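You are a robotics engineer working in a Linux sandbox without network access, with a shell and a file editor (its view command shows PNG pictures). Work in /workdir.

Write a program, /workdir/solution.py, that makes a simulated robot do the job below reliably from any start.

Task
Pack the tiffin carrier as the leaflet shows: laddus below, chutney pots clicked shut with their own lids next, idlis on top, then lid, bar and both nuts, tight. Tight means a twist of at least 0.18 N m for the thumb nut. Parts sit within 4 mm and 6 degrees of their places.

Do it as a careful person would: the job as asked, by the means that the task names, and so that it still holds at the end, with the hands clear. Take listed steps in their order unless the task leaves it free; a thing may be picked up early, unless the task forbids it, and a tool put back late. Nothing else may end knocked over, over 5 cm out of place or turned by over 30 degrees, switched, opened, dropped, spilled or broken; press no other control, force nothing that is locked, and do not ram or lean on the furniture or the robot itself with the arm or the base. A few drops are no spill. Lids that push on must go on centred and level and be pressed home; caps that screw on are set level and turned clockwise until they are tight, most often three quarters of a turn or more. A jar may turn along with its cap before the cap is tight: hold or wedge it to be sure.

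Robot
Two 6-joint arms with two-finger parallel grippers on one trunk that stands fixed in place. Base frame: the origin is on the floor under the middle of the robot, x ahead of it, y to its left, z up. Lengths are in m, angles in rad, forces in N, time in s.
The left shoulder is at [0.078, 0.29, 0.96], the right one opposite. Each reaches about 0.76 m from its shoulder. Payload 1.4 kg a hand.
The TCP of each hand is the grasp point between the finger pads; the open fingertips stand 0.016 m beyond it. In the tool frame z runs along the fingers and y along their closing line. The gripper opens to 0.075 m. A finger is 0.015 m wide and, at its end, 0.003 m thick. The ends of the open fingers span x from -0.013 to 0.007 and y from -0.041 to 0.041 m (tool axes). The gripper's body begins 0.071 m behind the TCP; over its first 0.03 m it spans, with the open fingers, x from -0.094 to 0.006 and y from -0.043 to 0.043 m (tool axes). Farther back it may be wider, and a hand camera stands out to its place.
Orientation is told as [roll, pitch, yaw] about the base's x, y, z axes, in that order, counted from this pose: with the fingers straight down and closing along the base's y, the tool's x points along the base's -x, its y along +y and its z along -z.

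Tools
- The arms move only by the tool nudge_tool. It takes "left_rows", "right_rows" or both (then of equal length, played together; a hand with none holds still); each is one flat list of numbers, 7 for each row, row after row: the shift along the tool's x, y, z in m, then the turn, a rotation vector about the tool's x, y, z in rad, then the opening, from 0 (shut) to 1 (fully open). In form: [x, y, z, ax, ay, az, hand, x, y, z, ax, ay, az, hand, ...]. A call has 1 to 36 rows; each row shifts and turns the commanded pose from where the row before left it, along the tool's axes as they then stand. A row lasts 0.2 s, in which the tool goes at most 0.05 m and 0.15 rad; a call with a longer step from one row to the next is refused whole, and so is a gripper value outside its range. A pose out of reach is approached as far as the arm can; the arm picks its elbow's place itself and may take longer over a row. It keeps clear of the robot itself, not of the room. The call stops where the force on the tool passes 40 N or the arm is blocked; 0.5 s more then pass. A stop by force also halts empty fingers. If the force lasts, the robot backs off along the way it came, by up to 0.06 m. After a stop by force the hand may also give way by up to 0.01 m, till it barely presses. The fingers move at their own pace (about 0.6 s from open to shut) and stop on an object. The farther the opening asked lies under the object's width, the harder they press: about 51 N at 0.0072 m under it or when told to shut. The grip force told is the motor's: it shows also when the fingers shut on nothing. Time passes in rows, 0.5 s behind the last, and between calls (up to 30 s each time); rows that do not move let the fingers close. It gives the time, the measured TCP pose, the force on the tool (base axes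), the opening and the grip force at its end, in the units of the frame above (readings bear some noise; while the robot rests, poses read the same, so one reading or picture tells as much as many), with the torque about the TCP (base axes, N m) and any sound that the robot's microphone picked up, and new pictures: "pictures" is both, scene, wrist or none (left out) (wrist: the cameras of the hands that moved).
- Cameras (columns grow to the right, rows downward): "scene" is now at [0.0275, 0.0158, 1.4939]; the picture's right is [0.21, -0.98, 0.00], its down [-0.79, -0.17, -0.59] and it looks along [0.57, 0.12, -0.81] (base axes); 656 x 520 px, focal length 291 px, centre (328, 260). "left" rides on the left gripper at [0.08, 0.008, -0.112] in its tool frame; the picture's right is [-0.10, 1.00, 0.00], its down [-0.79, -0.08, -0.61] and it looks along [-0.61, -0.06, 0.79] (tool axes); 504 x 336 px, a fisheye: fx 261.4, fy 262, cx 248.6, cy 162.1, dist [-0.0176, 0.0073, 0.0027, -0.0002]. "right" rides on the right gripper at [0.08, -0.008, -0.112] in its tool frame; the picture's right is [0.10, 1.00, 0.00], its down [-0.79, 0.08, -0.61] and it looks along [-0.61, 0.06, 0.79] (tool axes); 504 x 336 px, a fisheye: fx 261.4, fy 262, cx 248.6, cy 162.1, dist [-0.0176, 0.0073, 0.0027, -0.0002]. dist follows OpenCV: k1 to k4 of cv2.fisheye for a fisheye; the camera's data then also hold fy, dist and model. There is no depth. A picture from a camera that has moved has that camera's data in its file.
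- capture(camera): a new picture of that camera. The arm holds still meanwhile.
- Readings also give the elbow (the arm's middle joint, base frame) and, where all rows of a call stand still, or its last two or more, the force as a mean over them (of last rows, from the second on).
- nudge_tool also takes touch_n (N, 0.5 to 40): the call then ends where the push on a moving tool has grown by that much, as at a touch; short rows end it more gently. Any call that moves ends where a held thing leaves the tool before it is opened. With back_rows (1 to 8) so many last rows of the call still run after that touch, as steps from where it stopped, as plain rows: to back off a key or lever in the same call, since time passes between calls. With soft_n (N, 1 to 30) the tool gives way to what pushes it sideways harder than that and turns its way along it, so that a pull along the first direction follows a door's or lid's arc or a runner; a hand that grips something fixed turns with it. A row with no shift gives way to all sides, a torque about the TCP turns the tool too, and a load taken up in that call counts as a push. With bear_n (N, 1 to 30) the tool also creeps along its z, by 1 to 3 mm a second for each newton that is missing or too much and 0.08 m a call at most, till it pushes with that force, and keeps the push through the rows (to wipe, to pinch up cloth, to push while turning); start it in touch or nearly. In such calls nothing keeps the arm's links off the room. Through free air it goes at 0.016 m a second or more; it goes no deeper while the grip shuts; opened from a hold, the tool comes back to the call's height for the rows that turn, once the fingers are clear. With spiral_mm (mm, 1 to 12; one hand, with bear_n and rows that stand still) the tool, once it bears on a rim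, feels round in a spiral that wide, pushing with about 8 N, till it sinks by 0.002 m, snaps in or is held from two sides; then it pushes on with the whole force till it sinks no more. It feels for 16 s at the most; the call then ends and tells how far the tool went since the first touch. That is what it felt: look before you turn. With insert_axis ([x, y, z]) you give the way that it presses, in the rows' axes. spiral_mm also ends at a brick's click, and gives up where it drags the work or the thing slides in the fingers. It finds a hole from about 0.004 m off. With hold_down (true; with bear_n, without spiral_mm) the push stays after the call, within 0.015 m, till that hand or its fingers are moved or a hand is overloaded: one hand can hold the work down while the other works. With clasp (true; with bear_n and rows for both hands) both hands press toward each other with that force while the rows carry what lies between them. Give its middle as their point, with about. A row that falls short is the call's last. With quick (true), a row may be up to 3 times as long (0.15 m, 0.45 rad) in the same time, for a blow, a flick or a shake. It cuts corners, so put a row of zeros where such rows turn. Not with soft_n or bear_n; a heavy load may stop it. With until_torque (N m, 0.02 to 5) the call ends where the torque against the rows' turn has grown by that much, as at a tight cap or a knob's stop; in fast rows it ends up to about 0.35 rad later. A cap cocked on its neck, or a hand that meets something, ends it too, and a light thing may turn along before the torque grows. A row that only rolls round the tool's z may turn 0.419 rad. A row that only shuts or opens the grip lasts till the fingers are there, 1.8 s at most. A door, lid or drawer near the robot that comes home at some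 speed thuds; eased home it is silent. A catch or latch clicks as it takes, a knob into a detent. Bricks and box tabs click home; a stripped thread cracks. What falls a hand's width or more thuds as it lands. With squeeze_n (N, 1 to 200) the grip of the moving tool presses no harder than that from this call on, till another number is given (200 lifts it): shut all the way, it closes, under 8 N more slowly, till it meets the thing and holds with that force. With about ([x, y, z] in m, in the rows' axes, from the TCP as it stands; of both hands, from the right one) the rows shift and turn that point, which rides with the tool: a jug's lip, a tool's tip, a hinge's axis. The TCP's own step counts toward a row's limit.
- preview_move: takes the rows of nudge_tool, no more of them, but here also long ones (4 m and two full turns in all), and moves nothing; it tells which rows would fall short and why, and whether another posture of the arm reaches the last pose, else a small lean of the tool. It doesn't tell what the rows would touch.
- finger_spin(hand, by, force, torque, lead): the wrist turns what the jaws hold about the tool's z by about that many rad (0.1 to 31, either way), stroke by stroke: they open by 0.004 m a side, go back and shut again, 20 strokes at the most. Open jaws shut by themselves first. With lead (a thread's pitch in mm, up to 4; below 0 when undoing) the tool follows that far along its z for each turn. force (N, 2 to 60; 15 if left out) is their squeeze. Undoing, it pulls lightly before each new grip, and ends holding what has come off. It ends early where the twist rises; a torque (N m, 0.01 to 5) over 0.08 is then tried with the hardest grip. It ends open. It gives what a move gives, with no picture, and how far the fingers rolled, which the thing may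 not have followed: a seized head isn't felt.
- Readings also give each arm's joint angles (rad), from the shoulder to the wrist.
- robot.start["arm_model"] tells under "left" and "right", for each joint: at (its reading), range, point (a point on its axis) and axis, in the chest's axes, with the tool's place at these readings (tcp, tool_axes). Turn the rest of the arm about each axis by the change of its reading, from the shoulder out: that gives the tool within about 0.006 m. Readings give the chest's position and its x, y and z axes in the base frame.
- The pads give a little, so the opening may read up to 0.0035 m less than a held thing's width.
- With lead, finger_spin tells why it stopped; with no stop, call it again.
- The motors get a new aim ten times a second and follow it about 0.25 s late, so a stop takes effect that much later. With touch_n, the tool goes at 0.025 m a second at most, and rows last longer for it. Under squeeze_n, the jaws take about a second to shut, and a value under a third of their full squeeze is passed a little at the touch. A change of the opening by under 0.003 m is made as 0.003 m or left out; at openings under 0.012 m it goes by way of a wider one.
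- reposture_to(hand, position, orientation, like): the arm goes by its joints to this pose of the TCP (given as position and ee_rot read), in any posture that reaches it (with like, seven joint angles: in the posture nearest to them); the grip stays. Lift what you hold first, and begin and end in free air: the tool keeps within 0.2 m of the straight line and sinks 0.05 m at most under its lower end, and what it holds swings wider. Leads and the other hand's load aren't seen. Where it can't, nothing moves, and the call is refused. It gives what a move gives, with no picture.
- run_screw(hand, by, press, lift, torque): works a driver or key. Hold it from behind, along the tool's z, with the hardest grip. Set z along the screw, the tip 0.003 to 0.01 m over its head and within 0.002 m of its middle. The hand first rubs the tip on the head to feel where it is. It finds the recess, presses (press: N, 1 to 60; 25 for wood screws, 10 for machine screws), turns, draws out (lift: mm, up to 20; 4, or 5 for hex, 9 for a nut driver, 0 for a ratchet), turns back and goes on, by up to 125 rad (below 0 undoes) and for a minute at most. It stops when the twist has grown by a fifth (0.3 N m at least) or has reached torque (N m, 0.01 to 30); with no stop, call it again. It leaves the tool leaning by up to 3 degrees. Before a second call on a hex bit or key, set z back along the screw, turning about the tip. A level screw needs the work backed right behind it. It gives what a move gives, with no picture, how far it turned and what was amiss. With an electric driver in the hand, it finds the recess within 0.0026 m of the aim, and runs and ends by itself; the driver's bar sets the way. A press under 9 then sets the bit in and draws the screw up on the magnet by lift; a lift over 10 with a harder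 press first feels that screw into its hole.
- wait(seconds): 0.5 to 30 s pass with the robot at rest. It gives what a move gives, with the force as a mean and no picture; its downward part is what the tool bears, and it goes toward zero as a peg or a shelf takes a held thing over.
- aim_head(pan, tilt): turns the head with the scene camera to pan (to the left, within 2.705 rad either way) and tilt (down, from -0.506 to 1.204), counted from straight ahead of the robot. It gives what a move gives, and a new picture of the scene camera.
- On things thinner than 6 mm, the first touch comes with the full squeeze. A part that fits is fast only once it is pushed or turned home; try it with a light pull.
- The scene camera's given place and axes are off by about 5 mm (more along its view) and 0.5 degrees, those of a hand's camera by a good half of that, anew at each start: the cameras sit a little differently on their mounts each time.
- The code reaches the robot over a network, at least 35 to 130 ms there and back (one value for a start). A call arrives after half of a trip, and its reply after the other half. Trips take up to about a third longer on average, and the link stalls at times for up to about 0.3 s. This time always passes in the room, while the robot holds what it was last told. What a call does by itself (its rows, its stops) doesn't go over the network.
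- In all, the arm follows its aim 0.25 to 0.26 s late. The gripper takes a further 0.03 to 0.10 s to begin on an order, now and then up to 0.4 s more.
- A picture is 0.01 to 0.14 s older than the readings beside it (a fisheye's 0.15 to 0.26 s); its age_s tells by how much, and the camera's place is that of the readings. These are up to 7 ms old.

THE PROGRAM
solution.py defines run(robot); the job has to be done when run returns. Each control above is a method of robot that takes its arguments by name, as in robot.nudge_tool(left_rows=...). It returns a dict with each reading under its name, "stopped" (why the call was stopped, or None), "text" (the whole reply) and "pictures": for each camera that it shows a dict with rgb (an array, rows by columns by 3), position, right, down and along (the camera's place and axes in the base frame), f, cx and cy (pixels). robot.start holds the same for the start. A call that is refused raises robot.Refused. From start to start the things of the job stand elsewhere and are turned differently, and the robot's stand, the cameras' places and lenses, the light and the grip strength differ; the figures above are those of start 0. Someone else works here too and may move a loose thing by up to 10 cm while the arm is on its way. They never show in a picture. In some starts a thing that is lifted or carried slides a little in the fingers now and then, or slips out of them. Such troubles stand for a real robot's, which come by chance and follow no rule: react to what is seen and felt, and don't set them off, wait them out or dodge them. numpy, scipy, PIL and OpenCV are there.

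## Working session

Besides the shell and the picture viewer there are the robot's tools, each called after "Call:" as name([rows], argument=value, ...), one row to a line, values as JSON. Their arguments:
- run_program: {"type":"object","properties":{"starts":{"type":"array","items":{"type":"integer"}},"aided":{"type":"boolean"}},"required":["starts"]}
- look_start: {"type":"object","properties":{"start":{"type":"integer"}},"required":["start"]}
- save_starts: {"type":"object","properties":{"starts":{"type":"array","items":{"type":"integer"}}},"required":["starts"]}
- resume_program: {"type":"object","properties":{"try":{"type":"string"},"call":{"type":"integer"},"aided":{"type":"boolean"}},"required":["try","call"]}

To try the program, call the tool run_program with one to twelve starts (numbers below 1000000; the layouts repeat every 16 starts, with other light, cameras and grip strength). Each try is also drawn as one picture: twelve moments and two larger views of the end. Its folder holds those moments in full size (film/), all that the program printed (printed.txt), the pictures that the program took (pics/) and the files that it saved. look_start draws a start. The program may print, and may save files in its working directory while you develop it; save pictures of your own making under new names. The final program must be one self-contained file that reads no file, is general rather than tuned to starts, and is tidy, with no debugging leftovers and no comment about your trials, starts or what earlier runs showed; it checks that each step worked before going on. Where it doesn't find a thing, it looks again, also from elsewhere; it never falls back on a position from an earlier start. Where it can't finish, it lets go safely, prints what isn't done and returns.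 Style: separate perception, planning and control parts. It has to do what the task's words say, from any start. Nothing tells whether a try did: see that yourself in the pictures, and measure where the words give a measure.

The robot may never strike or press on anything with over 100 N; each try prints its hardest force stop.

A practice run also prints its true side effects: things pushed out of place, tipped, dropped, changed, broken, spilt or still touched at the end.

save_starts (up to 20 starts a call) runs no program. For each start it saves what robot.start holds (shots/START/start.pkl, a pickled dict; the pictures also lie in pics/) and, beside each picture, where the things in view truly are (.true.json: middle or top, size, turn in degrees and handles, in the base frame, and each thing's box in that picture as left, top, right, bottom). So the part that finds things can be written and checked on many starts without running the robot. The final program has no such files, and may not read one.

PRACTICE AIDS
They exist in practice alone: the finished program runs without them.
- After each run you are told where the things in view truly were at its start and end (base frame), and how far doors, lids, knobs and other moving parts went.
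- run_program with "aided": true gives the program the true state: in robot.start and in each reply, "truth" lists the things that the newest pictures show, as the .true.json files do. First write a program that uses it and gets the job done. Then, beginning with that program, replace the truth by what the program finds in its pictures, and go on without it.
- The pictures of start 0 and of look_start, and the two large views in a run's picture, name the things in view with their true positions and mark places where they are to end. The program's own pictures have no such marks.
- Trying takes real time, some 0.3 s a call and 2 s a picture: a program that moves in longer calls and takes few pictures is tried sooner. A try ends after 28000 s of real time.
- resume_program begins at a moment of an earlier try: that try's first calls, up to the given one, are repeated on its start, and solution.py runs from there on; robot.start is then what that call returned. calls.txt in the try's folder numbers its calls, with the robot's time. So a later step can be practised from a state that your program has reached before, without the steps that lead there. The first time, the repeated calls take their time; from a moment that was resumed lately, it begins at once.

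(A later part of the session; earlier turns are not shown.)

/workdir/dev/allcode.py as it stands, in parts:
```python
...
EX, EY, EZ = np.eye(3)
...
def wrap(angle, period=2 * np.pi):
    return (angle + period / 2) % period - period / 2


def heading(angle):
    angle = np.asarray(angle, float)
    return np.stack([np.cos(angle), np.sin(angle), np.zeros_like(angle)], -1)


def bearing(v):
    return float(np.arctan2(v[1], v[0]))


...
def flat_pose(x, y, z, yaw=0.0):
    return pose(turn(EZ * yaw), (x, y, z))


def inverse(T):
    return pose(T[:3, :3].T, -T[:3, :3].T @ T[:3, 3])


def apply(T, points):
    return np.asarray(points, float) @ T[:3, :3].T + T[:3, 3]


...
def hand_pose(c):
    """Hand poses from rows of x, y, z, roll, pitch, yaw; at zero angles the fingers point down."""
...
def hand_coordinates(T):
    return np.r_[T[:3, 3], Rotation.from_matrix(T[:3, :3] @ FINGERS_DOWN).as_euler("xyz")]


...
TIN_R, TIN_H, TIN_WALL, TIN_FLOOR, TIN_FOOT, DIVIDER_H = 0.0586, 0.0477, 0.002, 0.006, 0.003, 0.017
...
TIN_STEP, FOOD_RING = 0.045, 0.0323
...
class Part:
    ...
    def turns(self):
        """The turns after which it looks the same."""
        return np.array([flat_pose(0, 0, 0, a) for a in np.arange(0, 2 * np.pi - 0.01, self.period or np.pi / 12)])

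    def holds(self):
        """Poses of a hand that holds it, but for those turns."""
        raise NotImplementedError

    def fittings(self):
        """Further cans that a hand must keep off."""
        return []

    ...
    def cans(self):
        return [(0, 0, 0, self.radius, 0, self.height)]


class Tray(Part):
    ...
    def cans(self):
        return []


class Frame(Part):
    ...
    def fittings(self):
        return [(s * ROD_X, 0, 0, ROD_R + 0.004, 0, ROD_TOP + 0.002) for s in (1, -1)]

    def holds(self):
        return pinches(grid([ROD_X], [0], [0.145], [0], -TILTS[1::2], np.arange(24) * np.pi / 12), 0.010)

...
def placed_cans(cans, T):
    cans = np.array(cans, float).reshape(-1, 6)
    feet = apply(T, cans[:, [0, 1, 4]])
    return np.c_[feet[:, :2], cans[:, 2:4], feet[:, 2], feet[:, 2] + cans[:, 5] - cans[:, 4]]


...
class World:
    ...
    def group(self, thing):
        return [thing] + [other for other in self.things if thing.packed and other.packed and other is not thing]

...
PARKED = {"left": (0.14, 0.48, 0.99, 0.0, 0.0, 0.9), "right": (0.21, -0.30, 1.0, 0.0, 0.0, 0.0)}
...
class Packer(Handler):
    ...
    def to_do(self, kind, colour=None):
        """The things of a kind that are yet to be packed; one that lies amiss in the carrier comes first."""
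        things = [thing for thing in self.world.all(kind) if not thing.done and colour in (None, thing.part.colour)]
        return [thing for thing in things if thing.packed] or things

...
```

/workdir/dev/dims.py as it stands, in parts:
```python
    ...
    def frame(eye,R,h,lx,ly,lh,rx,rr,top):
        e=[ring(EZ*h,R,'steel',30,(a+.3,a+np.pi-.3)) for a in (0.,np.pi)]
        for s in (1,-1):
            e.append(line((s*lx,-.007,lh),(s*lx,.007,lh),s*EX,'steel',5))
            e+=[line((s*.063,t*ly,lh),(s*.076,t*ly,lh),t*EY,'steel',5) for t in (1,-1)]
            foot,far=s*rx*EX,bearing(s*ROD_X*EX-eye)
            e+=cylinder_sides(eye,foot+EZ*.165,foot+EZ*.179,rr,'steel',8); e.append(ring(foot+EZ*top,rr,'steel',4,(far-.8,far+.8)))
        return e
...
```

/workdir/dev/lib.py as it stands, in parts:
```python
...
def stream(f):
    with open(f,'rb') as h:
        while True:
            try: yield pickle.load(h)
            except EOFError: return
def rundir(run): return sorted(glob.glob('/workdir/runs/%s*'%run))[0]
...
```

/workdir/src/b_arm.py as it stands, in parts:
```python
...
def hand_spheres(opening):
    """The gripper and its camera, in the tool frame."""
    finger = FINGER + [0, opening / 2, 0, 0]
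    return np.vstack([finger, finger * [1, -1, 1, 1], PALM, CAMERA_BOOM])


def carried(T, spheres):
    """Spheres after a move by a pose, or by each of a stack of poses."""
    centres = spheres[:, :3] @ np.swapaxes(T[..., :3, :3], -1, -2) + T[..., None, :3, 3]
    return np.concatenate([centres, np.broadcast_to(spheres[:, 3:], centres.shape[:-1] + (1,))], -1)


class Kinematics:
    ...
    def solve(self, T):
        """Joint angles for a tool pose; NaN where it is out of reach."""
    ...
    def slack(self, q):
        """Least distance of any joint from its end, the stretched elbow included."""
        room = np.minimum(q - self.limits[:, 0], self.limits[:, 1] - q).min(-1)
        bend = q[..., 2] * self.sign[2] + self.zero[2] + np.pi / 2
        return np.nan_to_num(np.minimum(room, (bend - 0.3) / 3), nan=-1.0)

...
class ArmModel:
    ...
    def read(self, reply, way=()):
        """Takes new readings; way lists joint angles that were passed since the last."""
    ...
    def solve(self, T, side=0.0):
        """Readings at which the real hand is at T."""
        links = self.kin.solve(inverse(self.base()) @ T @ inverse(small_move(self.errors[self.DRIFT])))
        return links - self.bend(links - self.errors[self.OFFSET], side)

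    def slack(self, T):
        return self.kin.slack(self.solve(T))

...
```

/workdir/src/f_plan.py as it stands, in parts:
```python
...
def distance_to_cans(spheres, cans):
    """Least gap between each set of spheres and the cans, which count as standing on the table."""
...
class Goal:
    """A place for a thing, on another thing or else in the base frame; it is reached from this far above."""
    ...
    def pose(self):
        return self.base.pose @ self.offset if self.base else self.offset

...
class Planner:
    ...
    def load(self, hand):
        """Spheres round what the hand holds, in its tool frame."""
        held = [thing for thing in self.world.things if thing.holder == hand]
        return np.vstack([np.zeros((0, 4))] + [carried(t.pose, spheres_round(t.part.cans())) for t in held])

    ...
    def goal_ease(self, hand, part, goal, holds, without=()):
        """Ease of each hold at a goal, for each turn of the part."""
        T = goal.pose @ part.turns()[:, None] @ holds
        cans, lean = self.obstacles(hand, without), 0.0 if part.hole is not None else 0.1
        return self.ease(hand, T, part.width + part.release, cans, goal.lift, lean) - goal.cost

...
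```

```bash
cd /workdir && cat src/c_parts.py; sed -n '/^class ArmModel/,$p' src/b_arm.py; grep -n "FINGER\|def hand_" src/b_arm.py
```

```text
# =====================================================================================
# The parts. Each has its origin in the middle of its underside and its x along the
# line of the rods. An outline is a list of edges: points, directions along the edge,
# outward directions, and the shade in which the part stands out from what lies behind.
# Its bulk is a list of upright cans: x, y, inner radius, outer radius, bottom, top.
# =====================================================================================

TABLE_Z = 0.74
TRAY_HALF_X, TRAY_HALF_Y, TRAY_RIM, TRAY_FLOOR = 0.160, 0.155, 0.0146, 0.004
ROD_X, ROD_R, ROD_TOP, THREAD_START = 0.0685, 0.0029, 0.181, 0.161
PLATE_R, PLATE_H, LUG_X, LUG_Y = 0.0603, 0.0088, 0.079, 0.012
TIN_R, TIN_H, TIN_WALL, TIN_FLOOR, TIN_FOOT, DIVIDER_H = 0.0586, 0.0477, 0.002, 0.006, 0.003, 0.017
EAR_R, HOLE_R, EAR_H, TIN_EAR_Z, LID_EAR_Z = 0.0088, 0.0035, 0.003, 0.044, 0.0063
LID_R, LID_EDGE, KNOB_R, KNOB_TOP = 0.0587, 0.0041, 0.0169, 0.0185
LADDU_R, LADDU_CUP = 0.0168, 0.002
IDLI_R, IDLI_H = 0.0192, 0.023
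POT_R, POT_FOOT, POT_H, SEAT_X, SEAT_R, SEAT_H = 0.0214, 0.0209, 0.0267, 0.027, 0.024, 0.009
CAP_R, CAP_H, CAP_SKIRT = 0.0247, 0.0096, 0.004
BAR_X, BAR_Y, BAR_TOP, BAR_HOLE_R = 0.0788, 0.0104, 0.0145, 0.0036
HANDLE_X, HANDLE_R, HANDLE_Z, STAY_X = 0.021, 0.007, 0.048, 0.024
NUT_R, NUT_H, BORE_R, COLLAR_R = 0.01275, 0.0169, 0.0033, 0.011
NUT_SLIDE, NUT_TRAVEL, PITCH = 0.008, 0.006, 0.001     # a nut slides onto its rod, then is screwed down
TIN_STEP, FOOD_RING = 0.045, 0.0323
TILTS = np.arange(0.0, 0.95, 0.1)       # how far the fingers may lean away from the arm


def ring(centre, radius, shade, count, arc=(0.0, 2 * np.pi), out=1):
    a = arc[0] + (arc[1] - arc[0]) * (np.arange(count) + 0.5) / count
    return centre + radius * heading(a), heading(a + np.pi / 2), out * heading(a), shade


def line(a, b, out, shade, count):
    a, b = np.asarray(a, float), np.asarray(b, float)
    t = (np.arange(count)[:, None] + 0.5) / count
    return a + t * (b - a), np.tile(unit(b - a), (count, 1)), np.tile(unit(out), (count, 1)), shade


def cylinder_sides(eye, a, b, radius, shade, count):
    """The two straight edges of a cylinder's silhouette."""
    axis = unit(b - a)
    toward = eye - a - axis * ((eye - a) @ axis)
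    cosine = min(radius / np.linalg.norm(toward), 1.0)
    outs = [cosine * unit(toward) + s * np.sqrt(1 - cosine ** 2) * np.cross(axis, unit(toward)) for s in (1, -1)]
    return [line(a + radius * out, b + radius * out, out, shade, count) for out in outs]


def rounded(eye, radius, height, shade, count, arc=np.pi):
    """Silhouette of a ball, or of a disc with a round edge, up to an angle either side of its top."""
    centre = EZ * height / 2
    view = unit(eye - centre)
    side = unit(np.cross(EZ + 0.001 * EX, view))
    a = arc * (2 * np.arange(count)[:, None] + 1 - count) / count
    out = np.cos(a) * np.cross(view, side) + np.sin(a) * side
    for _ in range(3):
        points = centre + (radius - height / 2) * unit(out * [1, 1, 0]) + height / 2 * out
        rays = unit(eye - points)
        out = unit(out - rays * (out * rays).sum(1, keepdims=True))
    return points, np.cross(rays, out), out, shade


def ear_edges(z):
    edges = []
    for a in (0.0, np.pi):
        centre = ROD_X * heading(a) + EZ * z
        edges += [ring(centre, EAR_R, "shiny", 18, (a - 2.2, a + 2.2)), ring(centre, HOLE_R, "shiny", 10, out=-1)]
    return edges


def rim_edges(radius, z):
    return [ring(EZ * z, radius, "steel", 36, (a + 0.2, a + np.pi - 0.2)) for a in (0.0, np.pi)]


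def pinches(c, inset, lowest=0.002):
    """Hand poses (rows of coordinates) with the pads on a point, this far from the fingers' ends."""
    T = hand_pose(c) @ pose(p=[0.4 * inset - 0.0005, 0, inset - FINGERTIP[0, 2]])
    T[:, 2, 3] += np.maximum(lowest - carried(T, np.c_[FINGERTIP, [0, 0]])[..., 2].min(1), 0)
    return T


def upright_pinches(z, inset, lowest=0.002, rolls=(0.0,)):
    return pinches(grid([0], [0], [z], rolls, -TILTS, [0]), inset, lowest)


class Part:
    name = ""
    period = None       # turn after which the part looks the same; None if it is round
    radius = 0.0
    height = 0.0
    face = 0.0          # height at which it shows as a patch of its colour
    colour = "grey"
    weight = 0.0
    width = 0.0         # between the fingers
    squeeze = FULL_SQUEEZE
    spare = 0.014       # by how much the fingers stand wider on their way to it
    release = 0.0045    # and when they leave it
    hole = None         # height at which it first meets the rods, if it goes on them

    def __repr__(self):
        return self.name

    def turns(self):
        """The turns after which it looks the same."""
        return np.array([flat_pose(0, 0, 0, a) for a in np.arange(0, 2 * np.pi - 0.01, self.period or np.pi / 12)])

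    def holds(self):
        """Poses of a hand that holds it, but for those turns."""
        raise NotImplementedError

    def fittings(self):
        """Further cans that a hand must keep off."""
        return []

    def outline(self, eye):
        raise NotImplementedError

    def cans(self):
        return [(0, 0, 0, self.radius, 0, self.height)]


class Tray(Part):
    name, period, radius, height, colour = "tray", np.pi, TRAY_HALF_X, TRAY_RIM, "purple"

    def outline(self, eye):
        x, y, z, c = TRAY_HALF_X, TRAY_HALF_Y, TRAY_RIM, 0.025
        return ([line((s * x, c - y, z), (s * x, y - c, z), s * EX, "purple", 24) for s in (1, -1)]
                + [line((c - x, s * y, z), (x - c, s * y, z), s * EY, "purple", 24) for s in (1, -1)])

    def cans(self):
        return []


class Frame(Part):
    name, period, radius, height, face = "frame", np.pi, PLATE_R, PLATE_H, PLATE_H
    width, spare, release, weight = 2 * ROD_R, 0.024, 0.016, 4.6

    def fittings(self):
        return [(s * ROD_X, 0, 0, ROD_R + 0.004, 0, ROD_TOP + 0.002) for s in (1, -1)]

    def holds(self):
        return pinches(grid([ROD_X], [0], [0.145], [0], -TILTS[1::2], np.arange(24) * np.pi / 12), 0.010)

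    def outline(self, eye):
        edges = [ring(EZ * PLATE_H, PLATE_R, "steel", 30, (a + 0.3, a + np.pi - 0.3)) for a in (0.0, np.pi)]
        for s in (1, -1):
            near, end, foot = (np.array([s * x, 0, PLATE_H]) for x in (PLATE_R + 0.003, LUG_X, ROD_X))
            edges.append(line(end - 0.009 * EY, end + 0.009 * EY, s * EX, "steel", 5))
            edges += [line(near + t * LUG_Y * EY, end + t * LUG_Y * EY, t * EY, "steel", 5) for t in (1, -1)]
            thread, tip = (foot + EZ * (z - PLATE_H) for z in (THREAD_START, ROD_TOP))
            edges += cylinder_sides(eye, thread + 0.002 * EZ, tip - 0.002 * EZ, ROD_R, "steel", 8)
            edges.append(ring(tip, 0.7 * ROD_R, "steel", 3, bearing(foot - eye) + np.array([-0.6, 0.6])))
        return edges

    def cans(self):
        return ([(0, 0, 0, PLATE_R, 0, PLATE_H)]
                + [(s * ROD_X, 0, 0, r, 0, z) for s in (1, -1) for r, z in ((LUG_Y, PLATE_H), (ROD_R, ROD_TOP))])


class Tin(Part):
    name, period, radius, height, face = "tin", np.pi, TIN_R, TIN_H, TIN_H
    width, release, weight, hole = 0.004, 0.008, 0.8, TIN_EAR_Z - EAR_H

    def holds(self):
        a, side, tilt = grid(np.radians(np.arange(60, 121, 10)), [1, -1], TILTS).T
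        wall = (TIN_R - TIN_WALL) * heading(a) + EZ * (TIN_H - 0.014)
        return pinches(np.c_[wall, 0 * a, -tilt, a + side * np.pi / 2], 0.006)

    def outline(self, eye):
        return rim_edges(TIN_R, TIN_H) + ear_edges(TIN_EAR_Z)

    def cans(self):
        return ([(0, 0, TIN_R - TIN_WALL, TIN_R, 0, TIN_H), (0, 0, 0, TIN_R, 0, TIN_FLOOR)]
                + [(s * ROD_X, 0, HOLE_R, EAR_R, TIN_EAR_Z - EAR_H, TIN_EAR_Z) for s in (1, -1)])


class DividedTin(Tin):
    name = "divided tin"

    def fittings(self):
        return [(*xy, 0, 0.0015, 0, DIVIDER_H) for t in np.linspace(-0.054, 0.054, 28) for xy in ((t, 0), (0, t))]


class PotTin(Tin):
    name = "pot tin"


class Lid(Part):
    name, period, radius, height, face = "lid", np.pi, LID_R, KNOB_TOP, LID_EDGE
    width, release, weight, hole = 2 * KNOB_R, 0.010, 0.5, LID_EAR_Z - EAR_H

    def holds(self):
        return pinches(grid([0], [0], [0.013], [0], -TILTS, np.arange(12) * np.pi / 12), 0.003, 0.0085)

    def outline(self, eye):
        return rim_edges(LID_R, LID_EDGE) + ear_edges(LID_EAR_Z)

    def cans(self):
        return ([(0, 0, 0, LID_R, 0, LID_EDGE), (0, 0, 0, KNOB_R, 0, KNOB_TOP)]
                + [(s * ROD_X, 0, HOLE_R, EAR_R, LID_EAR_Z - EAR_H, LID_EAR_Z) for s in (1, -1)])


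class Laddu(Part):
    name, radius, height, face, colour = "laddu", LADDU_R, 2 * LADDU_R, LADDU_R, "orange"
    width, squeeze = 2 * LADDU_R, SOFT_SQUEEZE

    def holds(self):
        return upright_pinches(LADDU_R, 0.003, rolls=(-0.1, 0.0, 0.1))

    def outline(self, eye):
        return [rounded(eye, LADDU_R, 2 * LADDU_R, "orange", 32)]

    def cans(self):
        return [(0, 0, 0, LADDU_R * r, 0, LADDU_R * (1 + h)) for r, h in ((1, 0.4), (0.85, 0.75), (0.55, 1))]


class Idli(Part):
    name, radius, height, face, colour = "idli", IDLI_R, IDLI_H, IDLI_H / 2, "white"
    width, squeeze = 2 * IDLI_R, SOFT_SQUEEZE

    def holds(self):
        return upright_pinches(IDLI_H / 2, 0.003, rolls=(-0.14, 0.0, 0.14))

    def outline(self, eye):
        return [rounded(eye, IDLI_R, IDLI_H, "pale", 30, 2.3)]

    def cans(self):
        return [(0, 0, 0, IDLI_R, 0, 0.7 * IDLI_H), (0, 0, 0, 0.75 * IDLI_R, 0, IDLI_H)]


class Pot(Part):
    radius, height, face = POT_R, POT_H, POT_H / 2
    width, squeeze, spare = 2 * POT_R, LIGHT_SQUEEZE, 0.012

    def __init__(self, colour):
        self.name, self.colour = colour + " pot", colour

    def holds(self):
        return upright_pinches(POT_H - 0.008, 0.005)

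    def outline(self, eye):
        a = bearing(eye)
        return [ring(EZ * POT_H, POT_R, self.colour, 32, (a + 1.1, a + 2 * np.pi - 1.1)),
                ring(EZ * 0.0, POT_FOOT, self.colour, 12, (a - 1.35, a + 1.35))]


class Cap(Part):
    radius, height, face = CAP_R, CAP_H, CAP_H / 2
    width, squeeze, spare = 2 * CAP_R, LIGHT_SQUEEZE, 0.011

    def __init__(self, colour):
        self.name, self.colour = colour + " pot lid", colour

    def holds(self):
        return upright_pinches(0.005, 0.003, 0.0015)

    def outline(self, eye):
        a = bearing(eye)
        return [ring(EZ * CAP_H, CAP_R, self.colour, 28, (a + 1.2, a + 2 * np.pi - 1.2)),
                ring(EZ * 0.0, CAP_R, self.colour, 18, (a - 1.3, a + 1.3))]


class Bar(Part):
    name, period, radius, height, face = "bar", np.pi, BAR_Y, BAR_TOP, BAR_TOP
    width, release, weight, hole = 0.052, 0.010, 0.5, 0.0

    def holds(self):
        return pinches(grid([0], [0], [HANDLE_Z - 0.004], [0], -TILTS, [np.pi / 2]), 0.008)

    def outline(self, eye):
        x, y, z = BAR_X, BAR_Y, BAR_TOP
        edges = [line((-x, s * y, z), (x, s * y, z), s * EY, "steel", 24) for s in (1, -1)]
        edges += [line((s * x, -y, z), (s * x, y, z), s * EX, "steel", 8) for s in (1, -1)]
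        edges += [ring(np.array([s * ROD_X, 0, z]), BAR_HOLE_R, "dark", 10) for s in (1, -1)]
        ends = [np.array([s * 0.8 * HANDLE_X, 0, HANDLE_Z]) for s in (1, -1)]
        return edges + cylinder_sides(eye, *ends, HANDLE_R, "dark", 8)

    def cans(self):
        return ([(x, 0, 0, BAR_Y, 0, BAR_TOP) for x in np.linspace(-ROD_X, ROD_X, 9)]
                + [(x, 0, 0, HANDLE_R, HANDLE_Z - HANDLE_R, HANDLE_Z + HANDLE_R) for x in np.linspace(-0.018, 0.018, 5)])


class Nut(Part):
    name, radius, height, face, colour = "nut", NUT_R, NUT_H, NUT_H / 2, "black"
    width, release, hole = 2 * NUT_R, 0.012, 0.0

    def holds(self):
        return upright_pinches(0.010, 0.003, 0.0055)

    @staticmethod
    def turning_holds():
        """At these leans the wrist stays about over the nut while the hand turns round it."""
        return pinches(grid([0], [0], [0.010], [0], [-0.25, -0.35, -0.15, -0.5], [0]), 0.003, 0.005)

    def outline(self, eye):
        a = bearing(eye)
        return [ring(EZ * NUT_H, NUT_R, "steel", 22, (a + 1.3, a + 2 * np.pi - 1.3)),
                ring(EZ * NUT_H, BORE_R, "dark", 10), ring(EZ * 0.0, COLLAR_R, "dark", 8, (a - 0.6, a + 0.6))]


class ArmModel:
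    """Where the hand and its camera really are, given the readings and learnt errors."""

    OFFSET, BASE, SAG, PLAY, DRIFT, MOUNT = (slice(6 * i, 6 * i + 6) for i in range(6))
    USUAL = np.r_[np.zeros(12), 0.0, 0.0006, 0.0005, 0.005, 0.005, 0.0,
                  0.0025, 0.0, 0.0, 0.0005, 0.002, 0.001, np.zeros(12)]
    DRIFT_SPREAD = np.array([0.0005] * 3 + [0.0016] * 3)
    SPREAD = np.r_[0.015, 0.02, 0.02, 0.05, 0.04, 0.05,
                   0.012, 0.008, 0.008, 0.015, 0.025, 0.015,
                   0.0, 0.001, 0.0015, 0.005, 0.005, 0.0,
                   0.0015, 0.0005, 0.0005, 0.001, 0.001, 0.001,
                   DRIFT_SPREAD,
                   0.003, 0.003, 0.003, 0.004, 0.004, 0.004]

    def __init__(self, start, hand):
        self.hand = hand
        self.kin = Kinematics(start, hand)
        self.errors = self.USUAL.copy()
        self.side = np.zeros(6)
        self.q = np.array(start[hand + "_joint angles"])[JOINT_SLOTS]
        self.read(start)
        self.stated_mount = inverse(read_pose(start, hand)) @ camera_pose(start["pictures"][hand])

    def read(self, reply, way=()):
        """Takes new readings; way lists joint angles that were passed since the last."""
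        q = np.array(reply[self.hand + "_joint angles"])[JOINT_SLOTS]
        T, P, A = self.kin.chain(q)
        told = read_pose(reply, self.hand)
        J = np.vstack([np.cross(A, T[:3, 3] - P).T / 1e-4, A.T / 4e-4, np.eye(6) / 8e-4])
        miss = np.r_[(told[:3, 3] - T[:3, 3]) / 1e-4, turn_vector(told[:3, :3] @ T[:3, :3].T) / 4e-4, np.zeros(6)]
        for passed in [*way, q + np.linalg.lstsq(J, miss, rcond=None)[0]]:
            self.side = self.side_after(self.side, passed - self.q)
            self.q = passed
        self.opening = float(reply[self.hand + "_grip_width"])

    def side_after(self, side, step):
        """Which flank of its play each joint lies on (-1 to 1) after a step."""
        return np.clip(side + step / np.maximum(self.errors[self.PLAY], 0.001), -1, 1)

    def base(self):
        at = pose(p=self.kin.shoulder)
        return at @ small_move(self.errors[self.BASE]) @ inverse(at)

    def bend(self, q, side):
        e = self.errors
        return e[self.OFFSET] + e[self.SAG] * self.kin.weight_torques(q) - e[self.PLAY] * side

    def tool(self, q=None):
        q = self.q if q is None else q
        return self.base() @ self.kin.tool(q + self.bend(q, self.side)) @ small_move(self.errors[self.DRIFT])

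    def mount(self):
        return self.stated_mount @ small_move(self.errors[self.MOUNT])

    def camera(self):
        return self.tool() @ self.mount()

    def solve(self, T, side=0.0):
        """Readings at which the real hand is at T."""
        links = self.kin.solve(inverse(self.base()) @ T @ inverse(small_move(self.errors[self.DRIFT])))
        return links - self.bend(links - self.errors[self.OFFSET], side)

    def slack(self, T):
        return self.kin.slack(self.solve(T))

    def within_reach(self, T):
        """A pose, leaned outward about the fingertips as far as the wrist needs to get there."""
        tips = apply(T, FINGERTIP.mean(0))
        axis, leans = heading(bearing(tips - self.kin.shoulder) - np.pi / 2), np.arange(0, 0.2, 0.01)
        leaned = np.array([turned_about(T, tips, axis * lean) for lean in leans])
        return leaned[np.argmax(np.minimum(self.slack(leaned), LEAST_SLACK) - 0.2 * leans)]

    def link_spheres(self, q):
        """Spheres that fill the arm from its shoulder to its wrist."""
        P = apply(self.base(), self.kin.chain(q + self.errors[self.OFFSET])[1])
        ahead = unit(np.cross(P[..., 4, :] - P[..., 3, :], np.cross(P[..., 2, :] - P[..., 1, :],
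                                                                    P[..., 3, :] - P[..., 2, :])))
        centres = [P[..., j, :] + t * (P[..., j + 1, :] - P[..., j, :]) for j in (1, 2) for t in np.arange(6) / 6]
        centres += [P[..., 3, :], P[..., 4, :], P[..., 4, :] + 0.045 * ahead]
        radii = np.array([0.055] * 7 + [0.045] * 6 + [0.038, 0.032])
        centres = np.stack(centres, -2)
        return np.concatenate([centres, np.broadcast_to(radii[:, None], centres.shape[:-1] + (1,))], -1)

    def spheres(self):
        return np.vstack([carried(self.tool(), hand_spheres(self.opening)), self.link_spheres(self.q)])

    def sensitivity(self):
        """How the real hand moves (base axes) with each of the errors."""
        _, P, A = self.kin.chain(self.q + self.bend(self.q, self.side))
        joints = adjoint(self.base()) @ np.vstack([np.cross(P, A).T, A.T])
        return np.hstack([joints, adjoint(pose(p=self.kin.shoulder)), joints * self.kin.weight_torques(self.q),
                          -joints * self.side, adjoint(self.tool()), np.zeros((6, 6))])


9:FINGERTIP = np.array([[0.007, 0.0, 0.016], [-0.008, 0.0, 0.016]])
33:FINGER = finger_spheres()
41:def hand_spheres(opening):
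43:    finger = FINGER + [0, opening / 2, 0, 0]
84:        T[..., :3, :3] = R @ FINGERS_DOWN
98:        M = about(2, -c0) @ T[..., :3, :3] @ FINGERS_DOWN
195:        tips = apply(T, FINGERTIP.mean(0))
```

```bash
cd /workdir && sed -n 1,50p src/b_arm.py; cat dev/lib.py | head -40; cat > dev/idli.py <<'EOF'
exec(open('/workdir/dev/lib.py').read())
import glob
def ck(run, tag):
    for f in sorted(glob.glob('/workdir/runs/%s/ck_*.pkl' % run)):
        n, clock, t, job = pickle.load(open(f, 'rb'))
        if t == tag: return job
for run in sys.argv[2:]:
    tag = int(sys.argv[1]); job = ck(run, tag); pl = job.planner; tin = job.stack[-1]; kind = Idli if tag == 15 else Laddu
    job.world.arms['left'].q = job.world.arms['left'].solve(hand_pose(PARKED['left']))
    things = job.to_do(kind); part = things[0].part; holds = part.holds(); turns = part.turns()
    print(run)
    for place in FOOD_RING * heading((np.arange(4) + 0.5) * np.pi / 2):
        for drop in (0.002, 0.005):
            goal = Goal(tin, pose(p=place + EZ * (TIN_FLOOR + drop)), TIN_H + 0.004, 0.5 * drop)
            e = pl.goal_ease('right', part, goal, holds, things); i, j = np.unravel_index(e.argmax(), e.shape)
            T = goal.pose @ turns[i] @ holds[j]; sp = carried(T[None], hand_spheres(part.width + part.release)); c = hand_coordinates(T)
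            tc = placed_cans(tin.part.cans(), tin.pose)
            parts = dict(wall=tc[:1], div=placed_cans(tin.part.fittings(), tin.pose), rods=placed_cans(job.frame.part.fittings(), job.frame.pose))
            out = bearing(goal.pose[:3, 3] - tin.pose[:3, 3])
            print('  out %4.0f drop %.0f ease %.1f' % (np.degrees(out), drop * 1e3, e.max() * 1e3), 'rpy', np.round(c[3:], 2), 'yaw-out %4.0f' % np.degrees(wrap(c[5] - out)), {k: round(float(distance_to_cans(sp, v)[0]) * 1e3, 1) for k, v in parts.items()}, 'slack %.2f' % job.world.arms['right'].slack(T))
EOF
python3 dev/idli.py 15 022_start4 022_start2 022_start8
```

```text
# =====================================================================================
# Arm model: ideal kinematics, and the errors that lie between readings and real hand.
# =====================================================================================

JOINT_SLOTS = [0, 1, 3, 4, 5, 6]
MAX_OPENING = 0.075
LEAST_SLACK = 0.035     # nearer to its end, a joint does not follow its aim
FULL_SQUEEZE, LIGHT_SQUEEZE, SOFT_SQUEEZE = 200, 12, 3
FINGERTIP = np.array([[0.007, 0.0, 0.016], [-0.008, 0.0, 0.016]])


def read_pose(reply, hand):
    return hand_pose([*reply[hand + "_position"], *reply[hand + "_ee_rot"]])


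def camera_pose(shot):
    axes = np.array([shot["right"], shot["down"], shot["along"]], float).T
    return pose(orthonormal(axes), shot["position"])


def finger_spheres():
    """Spheres (x, y, z, radius) that fill the finger on the tool's +y side when it is shut."""
    spheres = []
    for z in (14.5, 11, 7, 3, -2, -7, -12, -18, -25, -33, -42, -54):
        r = np.interp(z, (-65, -50, -12, 16), (11, 10.5, 3, 1.5))
        back = np.interp(z, (-45, -32, 16), (-88, -55, -8)) + 1.2 * r
        count = int((7.5 - r - back) / max(5, 1.3 * r)) + 2
        spheres += [(x, r, z, r) for x in np.linspace(back, 7.5 - r, count)]
    spheres += [(x, 17, -60, 5) for x in np.linspace(-84, 4, 12)]
    return np.array(spheres) / 1000


FINGER = finger_spheres()
PALM = np.vstack([grid(np.linspace(-78, -10, 5), np.linspace(-29, 29, 4), [-82], [17]),
                  grid(np.linspace(-88, 0, 12), [-39, 39], [-72, -94], [6]),
                  grid([-88, 0], np.linspace(-32, 32, 9), [-72, -94], [6]),
                  grid([-44], [0], [-110, -130, -150], [31])]) / 1000
CAMERA_BOOM = np.vstack([grid(np.linspace(-10, 65, 7), [0], [-126], [10]), [[85, 0, -122, 23]]]) / 1000


def hand_spheres(opening):
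    """The gripper and its camera, in the tool frame."""
    finger = FINGER + [0, opening / 2, 0, 0]
    return np.vstack([finger, finger * [1, -1, 1, 1], PALM, CAMERA_BOOM])


def carried(T, spheres):
    """Spheres after a move by a pose, or by each of a stack of poses."""
    centres = spheres[:, :3] @ np.swapaxes(T[..., :3, :3], -1, -2) + T[..., None, :3, 3]
    return np.concatenate([centres, np.broadcast_to(spheres[:, 3:], centres.shape[:-1] + (1,))], -1)
import glob, pickle, sys, time
sys.path.insert(0,'/workdir/dev')
from allcode import *
import allcode
def stream(f):
    with open(f,'rb') as h:
        while True:
            try: yield pickle.load(h)
            except EOFError: return
def rundir(run): return sorted(glob.glob('/workdir/runs/%s*'%run))[0]
def snaps(run,want=None):
    C={n:r for n,_,_,r in stream(rundir(run)+'/calls.pkl') if r.get('pictures') and (want is None or n in want)}
    return {n:(cam,C[n]['pictures'][cam],w) for n,cam,_,w in stream(rundir(run)+'/snaps.pkl') if n in C}
def ck(run,n=''): return pickle.load(open(sorted(glob.glob(rundir(run)+'/ck_%s*.pkl'%n))[-1],'rb'))[3]
np.set_printoptions(precision=2,suppress=True,linewidth=220)
def overlay(w,pic,sc=2,things=None,rot=True):
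    im=cv2.resize((255*(np.clip(pic.rgb[...,::-1],0,255)/255.)**.75).astype(np.uint8),None,fx=sc,fy=sc,interpolation=cv2.INTER_CUBIC)
    e=cv2.resize(pic.free,None,fx=sc,fy=sc,interpolation=cv2.INTER_NEAREST); im[cv2.morphologyEx(e,cv2.MORPH_GRADIENT,np.ones((2,2),np.uint8))>0]=(255,200,0)
    for t in things or w.things:
        if t.lost or t.covered: continue
        T=w.where(t); sh=w.shown(pic,t.part,T,[t])
        if not sh.any(): continue
        T=inverse(w.camera(pic))@T; X,D,O,rows=(a[sh] for a in joined(t.part.outline(inverse(T)[:3,3])))
        at,ta,n=pic.project_edges(apply(T,X),D@T[:3,:3].T,O@T[:3,:3].T); off=pic.seek_edges(at,ta,n,rows,2.0)
        for a,o,f in zip(at,off,pic.is_free(at)):
            if f: cv2.circle(im,tuple(np.round(((a+.5)*sc-.5)*16).astype(int)),int(8+2*sc),(0,255,0) if abs(o)<.8 else (0,0,255),-1,cv2.LINE_AA,shift=4)
    return cv2.rotate(im,cv2.ROTATE_180) if rot and pic.camera!='scene' else im
def tile(a,cols,out='/workdir/dev/v.png'):
    h=max(i.shape[0] for i in a); w=max(i.shape[1] for i in a); a=[np.pad(i,((0,h-i.shape[0]),(0,w-i.shape[1]),(0,0))) for i in a]
    while len(a)%cols: a.append(a[0]*0)
    cv2.imwrite(out,np.vstack([np.hstack(a[i:i+cols]) for i in range(0,len(a),cols)]))
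022_start4
  out  177 drop 2 ease -1.6 rpy [-0.   -0.1  -0.04] yaw-out -180 {'wall': 5.5, 'div': 0.1, 'rods': 3.1} slack 0.35
  out  177 drop 5 ease -0.4 rpy [-0.   -0.1  -0.04] yaw-out -180 {'wall': 6.5, 'div': 3.1, 'rods': 3.8} slack 0.34
  out  -93 drop 2 ease -1.5 rpy [-0.   -0.1   1.53] yaw-out -180 {'wall': 5.8, 'div': 0.1, 'rods': 2.7} slack 0.35
  out  -93 drop 5 ease -0.3 rpy [-0.   -0.1   1.53] yaw-out -180 {'wall': 6.9, 'div': 3.1, 'rods': 3.5} slack 0.34
  out   -2 drop 2 ease -2.4 rpy [0.   0.   2.57] yaw-out  150 {'wall': 0.7, 'div': -0.6, 'rods': 13.7} slack 0.21
  out   -2 drop 5 ease -2.1 rpy [0.   0.   2.57] yaw-out  150 {'wall': 1.2, 'div': 2.4, 'rods': 16.7} slack 0.21
  out   87 drop 2 ease -1.9 rpy [ 0.   -0.1   2.84] yaw-out   75 {'wall': -4.0, 'div': -0.3, 'rods': 11.1} slack 0.01
  out   87 drop 5 ease -2.1 rpy [ 0.   -0.1  -1.35] yaw-out -165 {'wall': 2.6, 'div': 2.8, 'rods': 9.2} slack 0.02
022_start2
  out  176 drop 2 ease -1.0 rpy [ 0.01 -0.2  -0.07] yaw-out  180 {'wall': 2.6, 'div': 0.8, 'rods': 1.7} slack 0.35
  out  176 drop 5 ease -0.5 rpy [ 0.01 -0.1  -0.07] yaw-out  180 {'wall': 6.3, 'div': 3.1, 'rods': 5.1} slack 0.31
  out  -94 drop 2 ease -1.5 rpy [-0.   -0.11  1.5 ] yaw-out -180 {'wall': 5.3, 'div': 0.1, 'rods': 1.9} slack 0.32
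  out  -94 drop 5 ease -0.7 rpy [-0.   -0.11  1.5 ] yaw-out -180 {'wall': 6.3, 'div': 3.1, 'rods': 2.7} slack 0.32
  out   -4 drop 2 ease -2.1 rpy [0.13 0.   2.81] yaw-out  165 {'wall': 0.9, 'div': -0.2, 'rods': 3.1} slack 0.04
  out   -4 drop 5 ease -1.8 rpy [-0.01  0.    2.55] yaw-out  150 {'wall': 1.5, 'div': 2.4, 'rods': 17.2} slack 0.27
  out   86 drop 2 ease -1.8 rpy [ 0.13 -0.4   2.29] yaw-out   45 {'wall': -3.2, 'div': 0.0, 'rods': 6.3} slack 0.11
  out   86 drop 5 ease -1.8 rpy [ 0.01  0.   -1.12] yaw-out -150 {'wall': 1.5, 'div': 2.4, 'rods': 17.0} slack 0.25
022_start8
  out  177 drop 2 ease -1.0 rpy [-0.   -0.2  -0.05] yaw-out -180 {'wall': 2.9, 'div': 0.8, 'rods': 0.8} slack 0.36
  out  177 drop 5 ease -0.4 rpy [-0.   -0.1  -0.05] yaw-out -180 {'wall': 6.7, 'div': 3.1, 'rods': 4.5} slack 0.33
  out  -93 drop 2 ease -1.5 rpy [-0.   -0.1   1.52] yaw-out -180 {'wall': 5.6, 'div': 0.1, 'rods': 1.7} slack 0.33
  out  -93 drop 5 ease -0.6 rpy [-0.   -0.1   1.78] yaw-out -165 {'wall': 2.7, 'div': 2.8, 'rods': 8.0} slack 0.34
  out   -3 drop 2 ease -2.1 rpy [0.14 0.   2.83] yaw-out  165 {'wall': 0.6, 'div': -0.2, 'rods': 4.6} slack 0.02
  out   -3 drop 5 ease -2.0 rpy [-0.    0.    2.57] yaw-out  150 {'wall': 1.2, 'div': 2.4, 'rods': 16.7} slack 0.26
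  out   87 drop 2 ease -2.0 rpy [-0.14 -0.   -1.36] yaw-out -165 {'wall': 0.6, 'div': -0.2, 'rods': 4.0} slack 0.04
  out   87 drop 5 ease -2.1 rpy [ 0.  -0.  -1.1] yaw-out -150 {'wall': 1.2, 'div': 2.4, 'rods': 16.8} slack 0.28
```

```bash
cd /workdir && cat > dev/food.py <<'EOF'
exec(open('/workdir/dev/lib.py').read())
import re
# true place of each laddu/idli relative to its tin, whenever it changes by > 1.5 mm
for run in sys.argv[2:]:
    steps = {int(re.match(r'\[(\d+)', l).group(1)): l.split(' ', 2)[2].strip() for l in open(rundir(run) + '/log.txt') if ' STEP ' in l}
    last = {}; out = {}
    for n, name, kw, r in stream(rundir(run) + '/calls.pkl'):
        T = r.get('truth') or []
        f = [x for x in T if x['name'] == 'tiffin frame']
        if not f: continue
        F = flat_pose(*f[0]['centre'][:2], .74, np.radians(f[0]['yaw']))
        if 'F0' in last and (F[:3, 0] @ last['F0'][:3, 0]) < 0: F = F @ flat_pose(0, 0, 0, np.pi)
        last['F0'] = F
        for x in T:
            if x['name'] != sys.argv[1]: continue
            p = apply(inverse(F), x['centre']) * 1e3
            if np.hypot(*p[:2]) < 50 and p[2] < (34 if x['name'] == 'laddu' else 118):
                k = (int(np.sign(p[0])), int(np.sign(p[1])))
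                if k not in last or np.hypot(*(last[k] - p)[:2]) > 2:
                    last[k] = p; st = steps[max(s for s in steps if s <= n)].split()[0]
                    out.setdefault(k, []).append('%d/s%s(%.0f,%.0f,%.0f t%d)' % (n, st, abs(p[0]), abs(p[1]), p[2], x['tilt']))
    print(run)
    for k, v in out.items(): print('  ', k, ' '.join(v[:9]), '...' if len(v) > 9 else '')
EOF
python3 dev/food.py laddu 022_start{2,3,4,5,7,8}; python3 dev/food.py idli 022_start{2,3,5,7,8};  grep -h "LEAVE laddu\|LEAVE idli" runs/022_start{2,3,5}/log.txt | cut -c1-60 | paste - - - -
```

```text
022_start2
   (1, 1) 132/s6(22,21,32 t0) 133/s6(22,23,33 t0) 671/s23(23,25,32 t7) 714/s23(26,24,32 t13) 770/s26(28,25,32 t19) 788/s26(26,23,33 t20) 813/s26(25,21,34 t22) 821/s26(23,27,32 t12) 
   (-1, 1) 155/s7(27,26,32 t1) 660/s23(25,25,33 t3) 690/s23(23,26,33 t11) 727/s23(21,27,33 t18) 791/s26(20,31,34 t35) 821/s26(22,18,32 t25) 
   (1, -1) 178/s8(20,24,33 t1) 180/s8(22,22,33 t1) 663/s23(24,21,32 t5) 711/s23(25,20,32 t11) 728/s23(28,20,32 t20) 780/s26(32,19,33 t35) 821/s26(27,23,32 t15) 
   (-1, -1) 202/s9(24,21,32 t2) 655/s23(22,22,33 t2) 671/s23(21,20,33 t8) 720/s23(19,19,33 t15) 821/s26(17,32,32 t38) 
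022_start3
   (-1, -1) 128/s6(24,23,32 t1) 477/s19(26,21,32 t8) 844/s28(23,21,33 t15) 845/s28(19,20,33 t24) 879/s28(23,31,32 t23) 
   (1, -1) 147/s7(26,25,33 t2) 563/s22(25,26,33 t5) 844/s28(27,25,33 t6) 845/s28(31,21,33 t23) 879/s28(25,24,32 t8) 
   (1, 1) 165/s8(21,20,32 t2) 652/s23(21,18,33 t4) 794/s26(19,19,32 t8) 844/s28(21,19,33 t2) 845/s28(28,21,33 t25) 856/s28(26,21,33 t27) 861/s28(27,19,33 t27) 879/s28(22,19,32 t5) 
   (-1, 1) 184/s9(23,19,33 t2) 
022_start4
   (1, 1) 141/s6(24,23,32 t1) 142/s6(24,20,32 t7) 420/s16(20,20,32 t12) 
   (-1, 1) 159/s7(24,26,33 t1) 417/s16(26,24,32 t12) 420/s16(27,22,32 t22) 
   (1, -1) 196/s8(24,20,33 t1) 417/s16(25,22,32 t6) 420/s16(21,22,32 t6) 
   (-1, -1) 216/s9(22,20,32 t1) 417/s16(21,23,32 t8) 420/s16(30,18,32 t27) 
022_start5
   (-1, -1) 143/s6(24,19,32 t2) 145/s6(25,22,32 t2) 
   (1, -1) 169/s7(26,24,32 t2) 905/s26(23,24,32 t7) 
   (1, 1) 191/s8(21,21,33 t1) 847/s25(19,22,33 t4) 
   (-1, 1) 212/s9(21,20,32 t2) 218/s9(21,24,32 t16) 239/s9(24,22,32 t15) 242/s9(24,25,32 t27) 872/s26(25,26,32 t27) 
022_start7
   (1, 1) 126/s6(24,23,33 t1) 1094/s23(23,28,33 t23) 1114/s23(26,28,32 t18) 1117/s23(25,26,32 t14) 1121/s23(28,26,33 t18) 1367/s27(27,27,32 t18) 
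   (-1, 1) 148/s7(25,26,32 t1) 151/s7(26,24,32 t7) 1094/s23(26,26,33 t7) 1108/s23(24,25,33 t4) 1114/s23(19,26,32 t20) 1122/s23(17,31,33 t36) 1367/s27(18,28,33 t26) 
   (-1, -1) 166/s8(22,22,32 t1) 1094/s23(23,19,33 t14) 1108/s23(21,20,33 t10) 1114/s23(17,18,32 t20) 1367/s27(18,25,33 t15) 
   (1, -1) 185/s9(25,24,32 t1) 1094/s23(24,20,33 t19) 1114/s23(29,19,32 t24) 1115/s23(31,20,33 t26) 1121/s23(32,18,33 t33) 1126/s23(31,20,32 t29) 1264/s25(32,18,32 t29) 
022_start8
   (1, 1) 142/s6(23,20,32 t1) 144/s6(24,23,33 t1) 147/s6(25,21,32 t11) 922/s23(24,26,33 t6) 930/s23(22,29,33 t16) 945/s23(19,29,33 t24) 2157/s25(18,31,32 t33) 3271/s25(18,29,32 t28) 
   (-1, 1) 163/s7(25,26,32 t1) 921/s23(25,29,32 t10) 953/s23(27,26,33 t7) 975/s23(29,24,33 t12) 1758/s25(31,21,32 t17) 
   (-1, -1) 216/s8(24,21,32 t2) 689/s22(23,19,32 t10) 922/s23(25,17,33 t16) 937/s23(27,18,33 t21) 945/s23(29,17,33 t26) 955/s23(32,18,33 t33) 2550/s25(29,19,32 t27) 2903/s25(27,19,32 t19) 3281/s25(25,18,32 t16) 
   (1, -1) 234/s9(22,23,32 t1) 910/s23(22,21,33 t7) 922/s23(21,17,33 t18) 937/s23(18,17,33 t22) 2157/s25(20,18,32 t19) 2799/s25(19,22,32 t11) 2903/s25(21,19,32 t11) 3439/s25(23,21,32 t9) 
022_start2
   (1, 1) 389/s16(24,23,116 t0) 794/s26(26,22,117 t2) 795/s26(24,23,117 t2) 818/s26(26,24,118 t6) 821/s26(26,22,116 t0) 
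   (-1, 1) 410/s17(23,24,116 t0) 821/s26(21,21,116 t0) 
   (1, -1) 435/s18(25,24,117 t3) 538/s22(24,26,117 t0) 
   (-1, -1) 457/s19(24,24,116 t0) 821/s26(22,23,116 t0) 
022_start3
   (1, -1) 390/s16(26,22,116 t0) 790/s26(25,20,116 t0) 879/s28(24,24,116 t0) 
   (-1, -1) 413/s17(24,23,116 t0) 840/s28(23,21,117 t0) 879/s28(23,25,116 t0) 
   (1, 1) 433/s18(23,22,116 t0) 477/s19(26,24,116 t0) 
   (-1, 1) 452/s19(23,22,116 t0) 477/s19(23,25,116 t0) 879/s28(22,23,116 t0) 
022_start5
   (1, -1) 442/s16(24,25,116 t0) 774/s23(25,24,116 t0) 
   (-1, -1) 471/s17(27,25,116 t0) 
   (1, 1) 488/s18(21,22,116 t0) 763/s23(23,23,116 t0) 924/s27(21,22,116 t0) 
   (-1, 1) 508/s19(24,22,116 t0) 
022_start7
   (1, 1) 378/s16(24,25,116 t0) 379/s16(26,22,116 t0) 1340/s26(26,20,116 t0) 
   (-1, 1) 398/s17(23,24,116 t0) 
   (1, -1) 420/s18(22,26,116 t0) 1126/s23(22,28,116 t0) 
   (-1, -1) 444/s19(23,22,116 t0) 1139/s23(23,24,116 t0) 
022_start8
   (-1, 1) 424/s16(27,22,116 t0) 526/s19(24,21,116 t0) 
   (1, 1) 448/s17(25,24,116 t0) 530/s19(26,22,116 t0) 559/s19(25,26,117 t0) 
   (-1, -1) 469/s18(23,23,116 t0) 521/s19(21,24,116 t0) 526/s19(26,25,116 t0) 922/s23(27,22,117 t0) 2157/s25(25,22,116 t0) 2345/s25(27,22,116 t0) 
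   (1, -1) 490/s19(23,22,116 t0) 521/s19(27,25,116 t0) 526/s19(22,26,116 t0) 530/s19(20,27,117 t0) 554/s19(23,25,116 t0) 559/s19(24,22,116 t0) 584/s19(27,27,116 t0) 922/s23(27,24,117 t0) 2657/s25(25,23,116 t0) ...
[133]   LEAVE laddu [ 0.1 -0.2  1.9  0.7  1.   7.2]	[156]   LEAVE laddu [-0.9 -0.1  1.8 -0.2  5.1 -1.5]	[180]   LEAVE laddu [ 0.2 -0.   2.  -3.1 -3.5 -1.6]	[200]   LEAVE laddu [-0.3 -0.   4.   1.1  3.3  0.4]
[387]   LEAVE idli [-0.5 -0.2  6.1  1.4  3.4  3. ]	[408]   LEAVE idli [ 0.1 -0.4  4.7  0.2  2.5 -4.3]	[435]   LEAVE idli [ 0.2  0.4  4.   5.8  3.7 -1.6]	[455]   LEAVE idli [ 0.6 -0.2  4.1 -1.7 -0.6 -1.6]
[126]   LEAVE laddu [-0.8 -0.2  2.7 -1.1  3.6  2.4]	[147]   LEAVE laddu [-0.1 -0.2  2.6 -2.5 -0.5 -0.6]	[165]   LEAVE laddu [ 0.5  0.2  2.9  0.3 -0.1 -1.7]	[187]   LEAVE laddu [ 1.1  0.5  2.6 -1.4 -1.7  0.9]
[388]   LEAVE idli [-0.3 -0.7  2.9 -2.   0.2 -7.1]	[411]   LEAVE idli [ 1.  -0.   4.8 -1.1 -3.2  3.3]	[431]   LEAVE idli [ 0.6  0.1  5.9 -1.7 -1.8 -2.9]	[450]   LEAVE idli [-0.   0.2  4.4  0.7 -0.   2.6]
[475]   LEAVE idli [-0.6 -0.5  0.9  1.3 -1.7  0. ]	[146]   LEAVE laddu [  0.4   0.6   0.9   6.9   1.7 -22.4]	[169]   LEAVE laddu [-0.6  0.8  2.   3.4  4.  -0.7]	[191]   LEAVE laddu [ 0.5  0.2  2.3 -1.6 -3.4 12. ]
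[215]   LEAVE laddu [ 0.7 -1.   3.4 -7.   3.2 -4.4]	[239]   LEAVE laddu [-0.6  0.4  1.6  3.9  0.2 -5.1]	[440]   LEAVE idli [ -0.3   0.7   2.7   0.6  -1.4 -13.4]	[469]   LEAVE idli [0.3 0.4 4.7 0.4 1.2 0.2]
[486]   LEAVE idli [-0.3  0.8  4.8  2.5 -3.  -1.2]	[506]   LEAVE idli [ 0.4  0.1  5.5 -4.4 -3.7  0.7]		
```

```bash
cd /workdir && cat > dev/jolt.py <<'EOF'
exec(open('/workdir/dev/lib.py').read())
import re
run, a, b = sys.argv[1], int(sys.argv[2]), int(sys.argv[3])
L = {}
for l in open(rundir(run) + '/log.txt'):
    m = re.match(r'\[(\d+)\]\s+(\S+)(.*)', l)
    if m and m.group(2) in ('spin', 'move', 'pulse', 'look', 'STEP', 'twist'): L.setdefault(int(m.group(1)), (m.group(2) + m.group(3))[:(48 if m.group(2) == 'spin' else 5)])
prev = None
for n, name, kw, r in stream(rundir(run) + '/calls.pkl'):
    if not a <= n <= b: continue
    T = r.get('truth') or []; f = [x for x in T if x['name'] == 'tiffin frame']
    if not f: continue
    f = f[0]; F = flat_pose(*f['centre'][:2], .74, np.radians(f['yaw'])); la = np.array([apply(inverse(F), x['centre'])[:2] for x in T if x['name'] == 'laddu']) * 1e3
    cur = np.r_[np.array(f['centre']) * 1e3, f['yaw'], f['tilt']]; m = la.mean(0) if len(la) == 4 else None
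    if prev is not None and (np.abs(cur - prev[0]).max() > .5 or m is not None and prev[1] is not None and np.abs(m - prev[1]).max() > 1.1): print(n, L.get(n, 'grip %.0f' % (r.get('right_grip_width', 0) * 1e3)), '| d', (cur - prev[0])[:4].round(), 'tilt', f['tilt'], 'lad', None if m is None else m.round(1))
    prev = cur, m
EOF
python3 dev/jolt.py 022_start2 520 756 | head -70
```

```text
538 move  | d [1. 0. 0. 0.] tilt 0 lad [-2.2  0.9]
540 spin -3.05 of -3.05 err [ 1.  -1.1 -1. ] twist 0 | d [-1.  0.  0.  0.] tilt 0 lad [-1.3  1.9]
589 spin -3.40 of -3.40 err [-0.9  1.5 -1. ] twist 0 | d [1. 0. 0. 0.] tilt 0 lad [-2.   1.1]
653 spin -3.03 of -3.05 err [-1.3  0.2 -1.8] twist 0 | d [-1.  0.  0.  0.] tilt 0 lad [-1.1  1.4]
```

```bash
cd /workdir && cat > dev/jolt.py <<'EOF'
exec(open('/workdir/dev/lib.py').read())
import re
for spec in sys.argv[1:]:
    run, a, b = spec.split(':'); a, b = int(a), int(b); print(run)
    L = {}
    for l in open(rundir(run) + '/log.txt'):
        m = re.match(r'\[(\d+)\]\s+(\S+)(.*)', l)
        if m and m.group(2) in ('spin', 'move', 'pulse', 'look', 'twist'): L.setdefault(int(m.group(1)), (m.group(2) + m.group(3))[:(42 if m.group(2) == 'spin' else 5)])
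    last = {}; since = []
    for n, name, kw, r in stream(rundir(run) + '/calls.pkl'):
        if not a <= n <= b: continue
        since.append(L.get(n, 'g%.0f' % (r.get('right_grip_width', 0) * 1e3)))
        T = r.get('truth') or []; f = [x for x in T if x['name'] == 'tiffin frame']
        if not f: continue
        f = f[0]; F = flat_pose(*f['centre'][:2], .74, np.radians(f['yaw'])); d = []
        for x in T:
            if x['name'] == 'laddu':
                p = apply(inverse(F), x['centre'])[:2] * 1e3; k = tuple(np.sign(p))
                if k in last: d.append((p - last[k][0], x['tilt'] - last[k][1]))
                last[k] = p, x['tilt']
        if d:
            if max(abs(t) for _, t in d) >= 3: print(n, since[-4:], 'd', np.mean([v for v, _ in d], 0).round(1), [int(t) for _, t in d], 'frame', f['centre'], f['yaw'], f['tilt'])
            since = []
EOF
python3 dev/jolt.py 022_start2:520:756 022_start7:1080:1130 022_start8:900:980 | cut -c1-220
```

```text
022_start2
663 ['spin -3.39 of -3.40 err [-2.   2.2 -0.9] t'] d [0.7 0.7] [3, 3, 2, 2] frame [0.37, -0.02, 0.831] -48.0 0
720 ['spin -3.40 of -3.40 err [ 0.1 -0.5 -1. ] t'] d [0.5 0.2] [0, 3, 2, 3] frame [0.37, -0.02, 0.831] -48.0 0
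728 ['spin -3.39 of -3.40 err [-1.5  1.4 -1.2] t'] d [0.5 0.2] [0, 5, 3, 5] frame [0.37, -0.02, 0.831] -48.0 0
022_start7
1094 ['move '] d [-0.9  4.1] [13, 2, 21, 18] frame [0.364, 0.031, 0.831] -45.0 1
1096 ['move '] d [0. 0.] [-3, -3, -3, -4] frame [0.363, 0.03, 0.831] -45.0 0
1114 ['pulse'] d [4.4 0.1] [9, 16, -2, 8] frame [0.363, 0.03, 0.831] -44.0 0
1117 ['move '] d [-0.  -0.4] [1, 0, -5, 0] frame [0.364, 0.03, 0.831] -44.0 0
1121 ['pulse'] d [1.2 0.9] [1, 6, 3, 7] frame [0.364, 0.028, 0.831] -43.0 1
1122 ['move '] d [-0.3  0.3] [-1, 8, 0, -2] frame [0.365, 0.029, 0.831] -42.0 1
022_start8
922 ['spin -3.40 of -3.40 err [-1.2 -0.  -1.5] t'] d [-0.7  2.1] [4, 0, 1, 11] frame [0.368, -0.023, 0.831] -46.0 0
930 ['spin -3.40 of -3.40 err [-0.9 -0.3 -1.3] t'] d [-1.1  0.3] [2, -1, 5, 2] frame [0.368, -0.023, 0.831] -46.0 0
945 ['spin -3.40 of -3.40 err [-0.5 -1.6 -1.2] t'] d [-1.2  0.2] [4, 0, 5, -1] frame [0.368, -0.023, 0.831] -46.0 0
953 ['spin -3.40 of -3.40 err [-1.1  0.1 -1.4] t'] d [-0.5 -0.2] [5, 0, 2, 1] frame [0.368, -0.023, 0.831] -46.0 0
```

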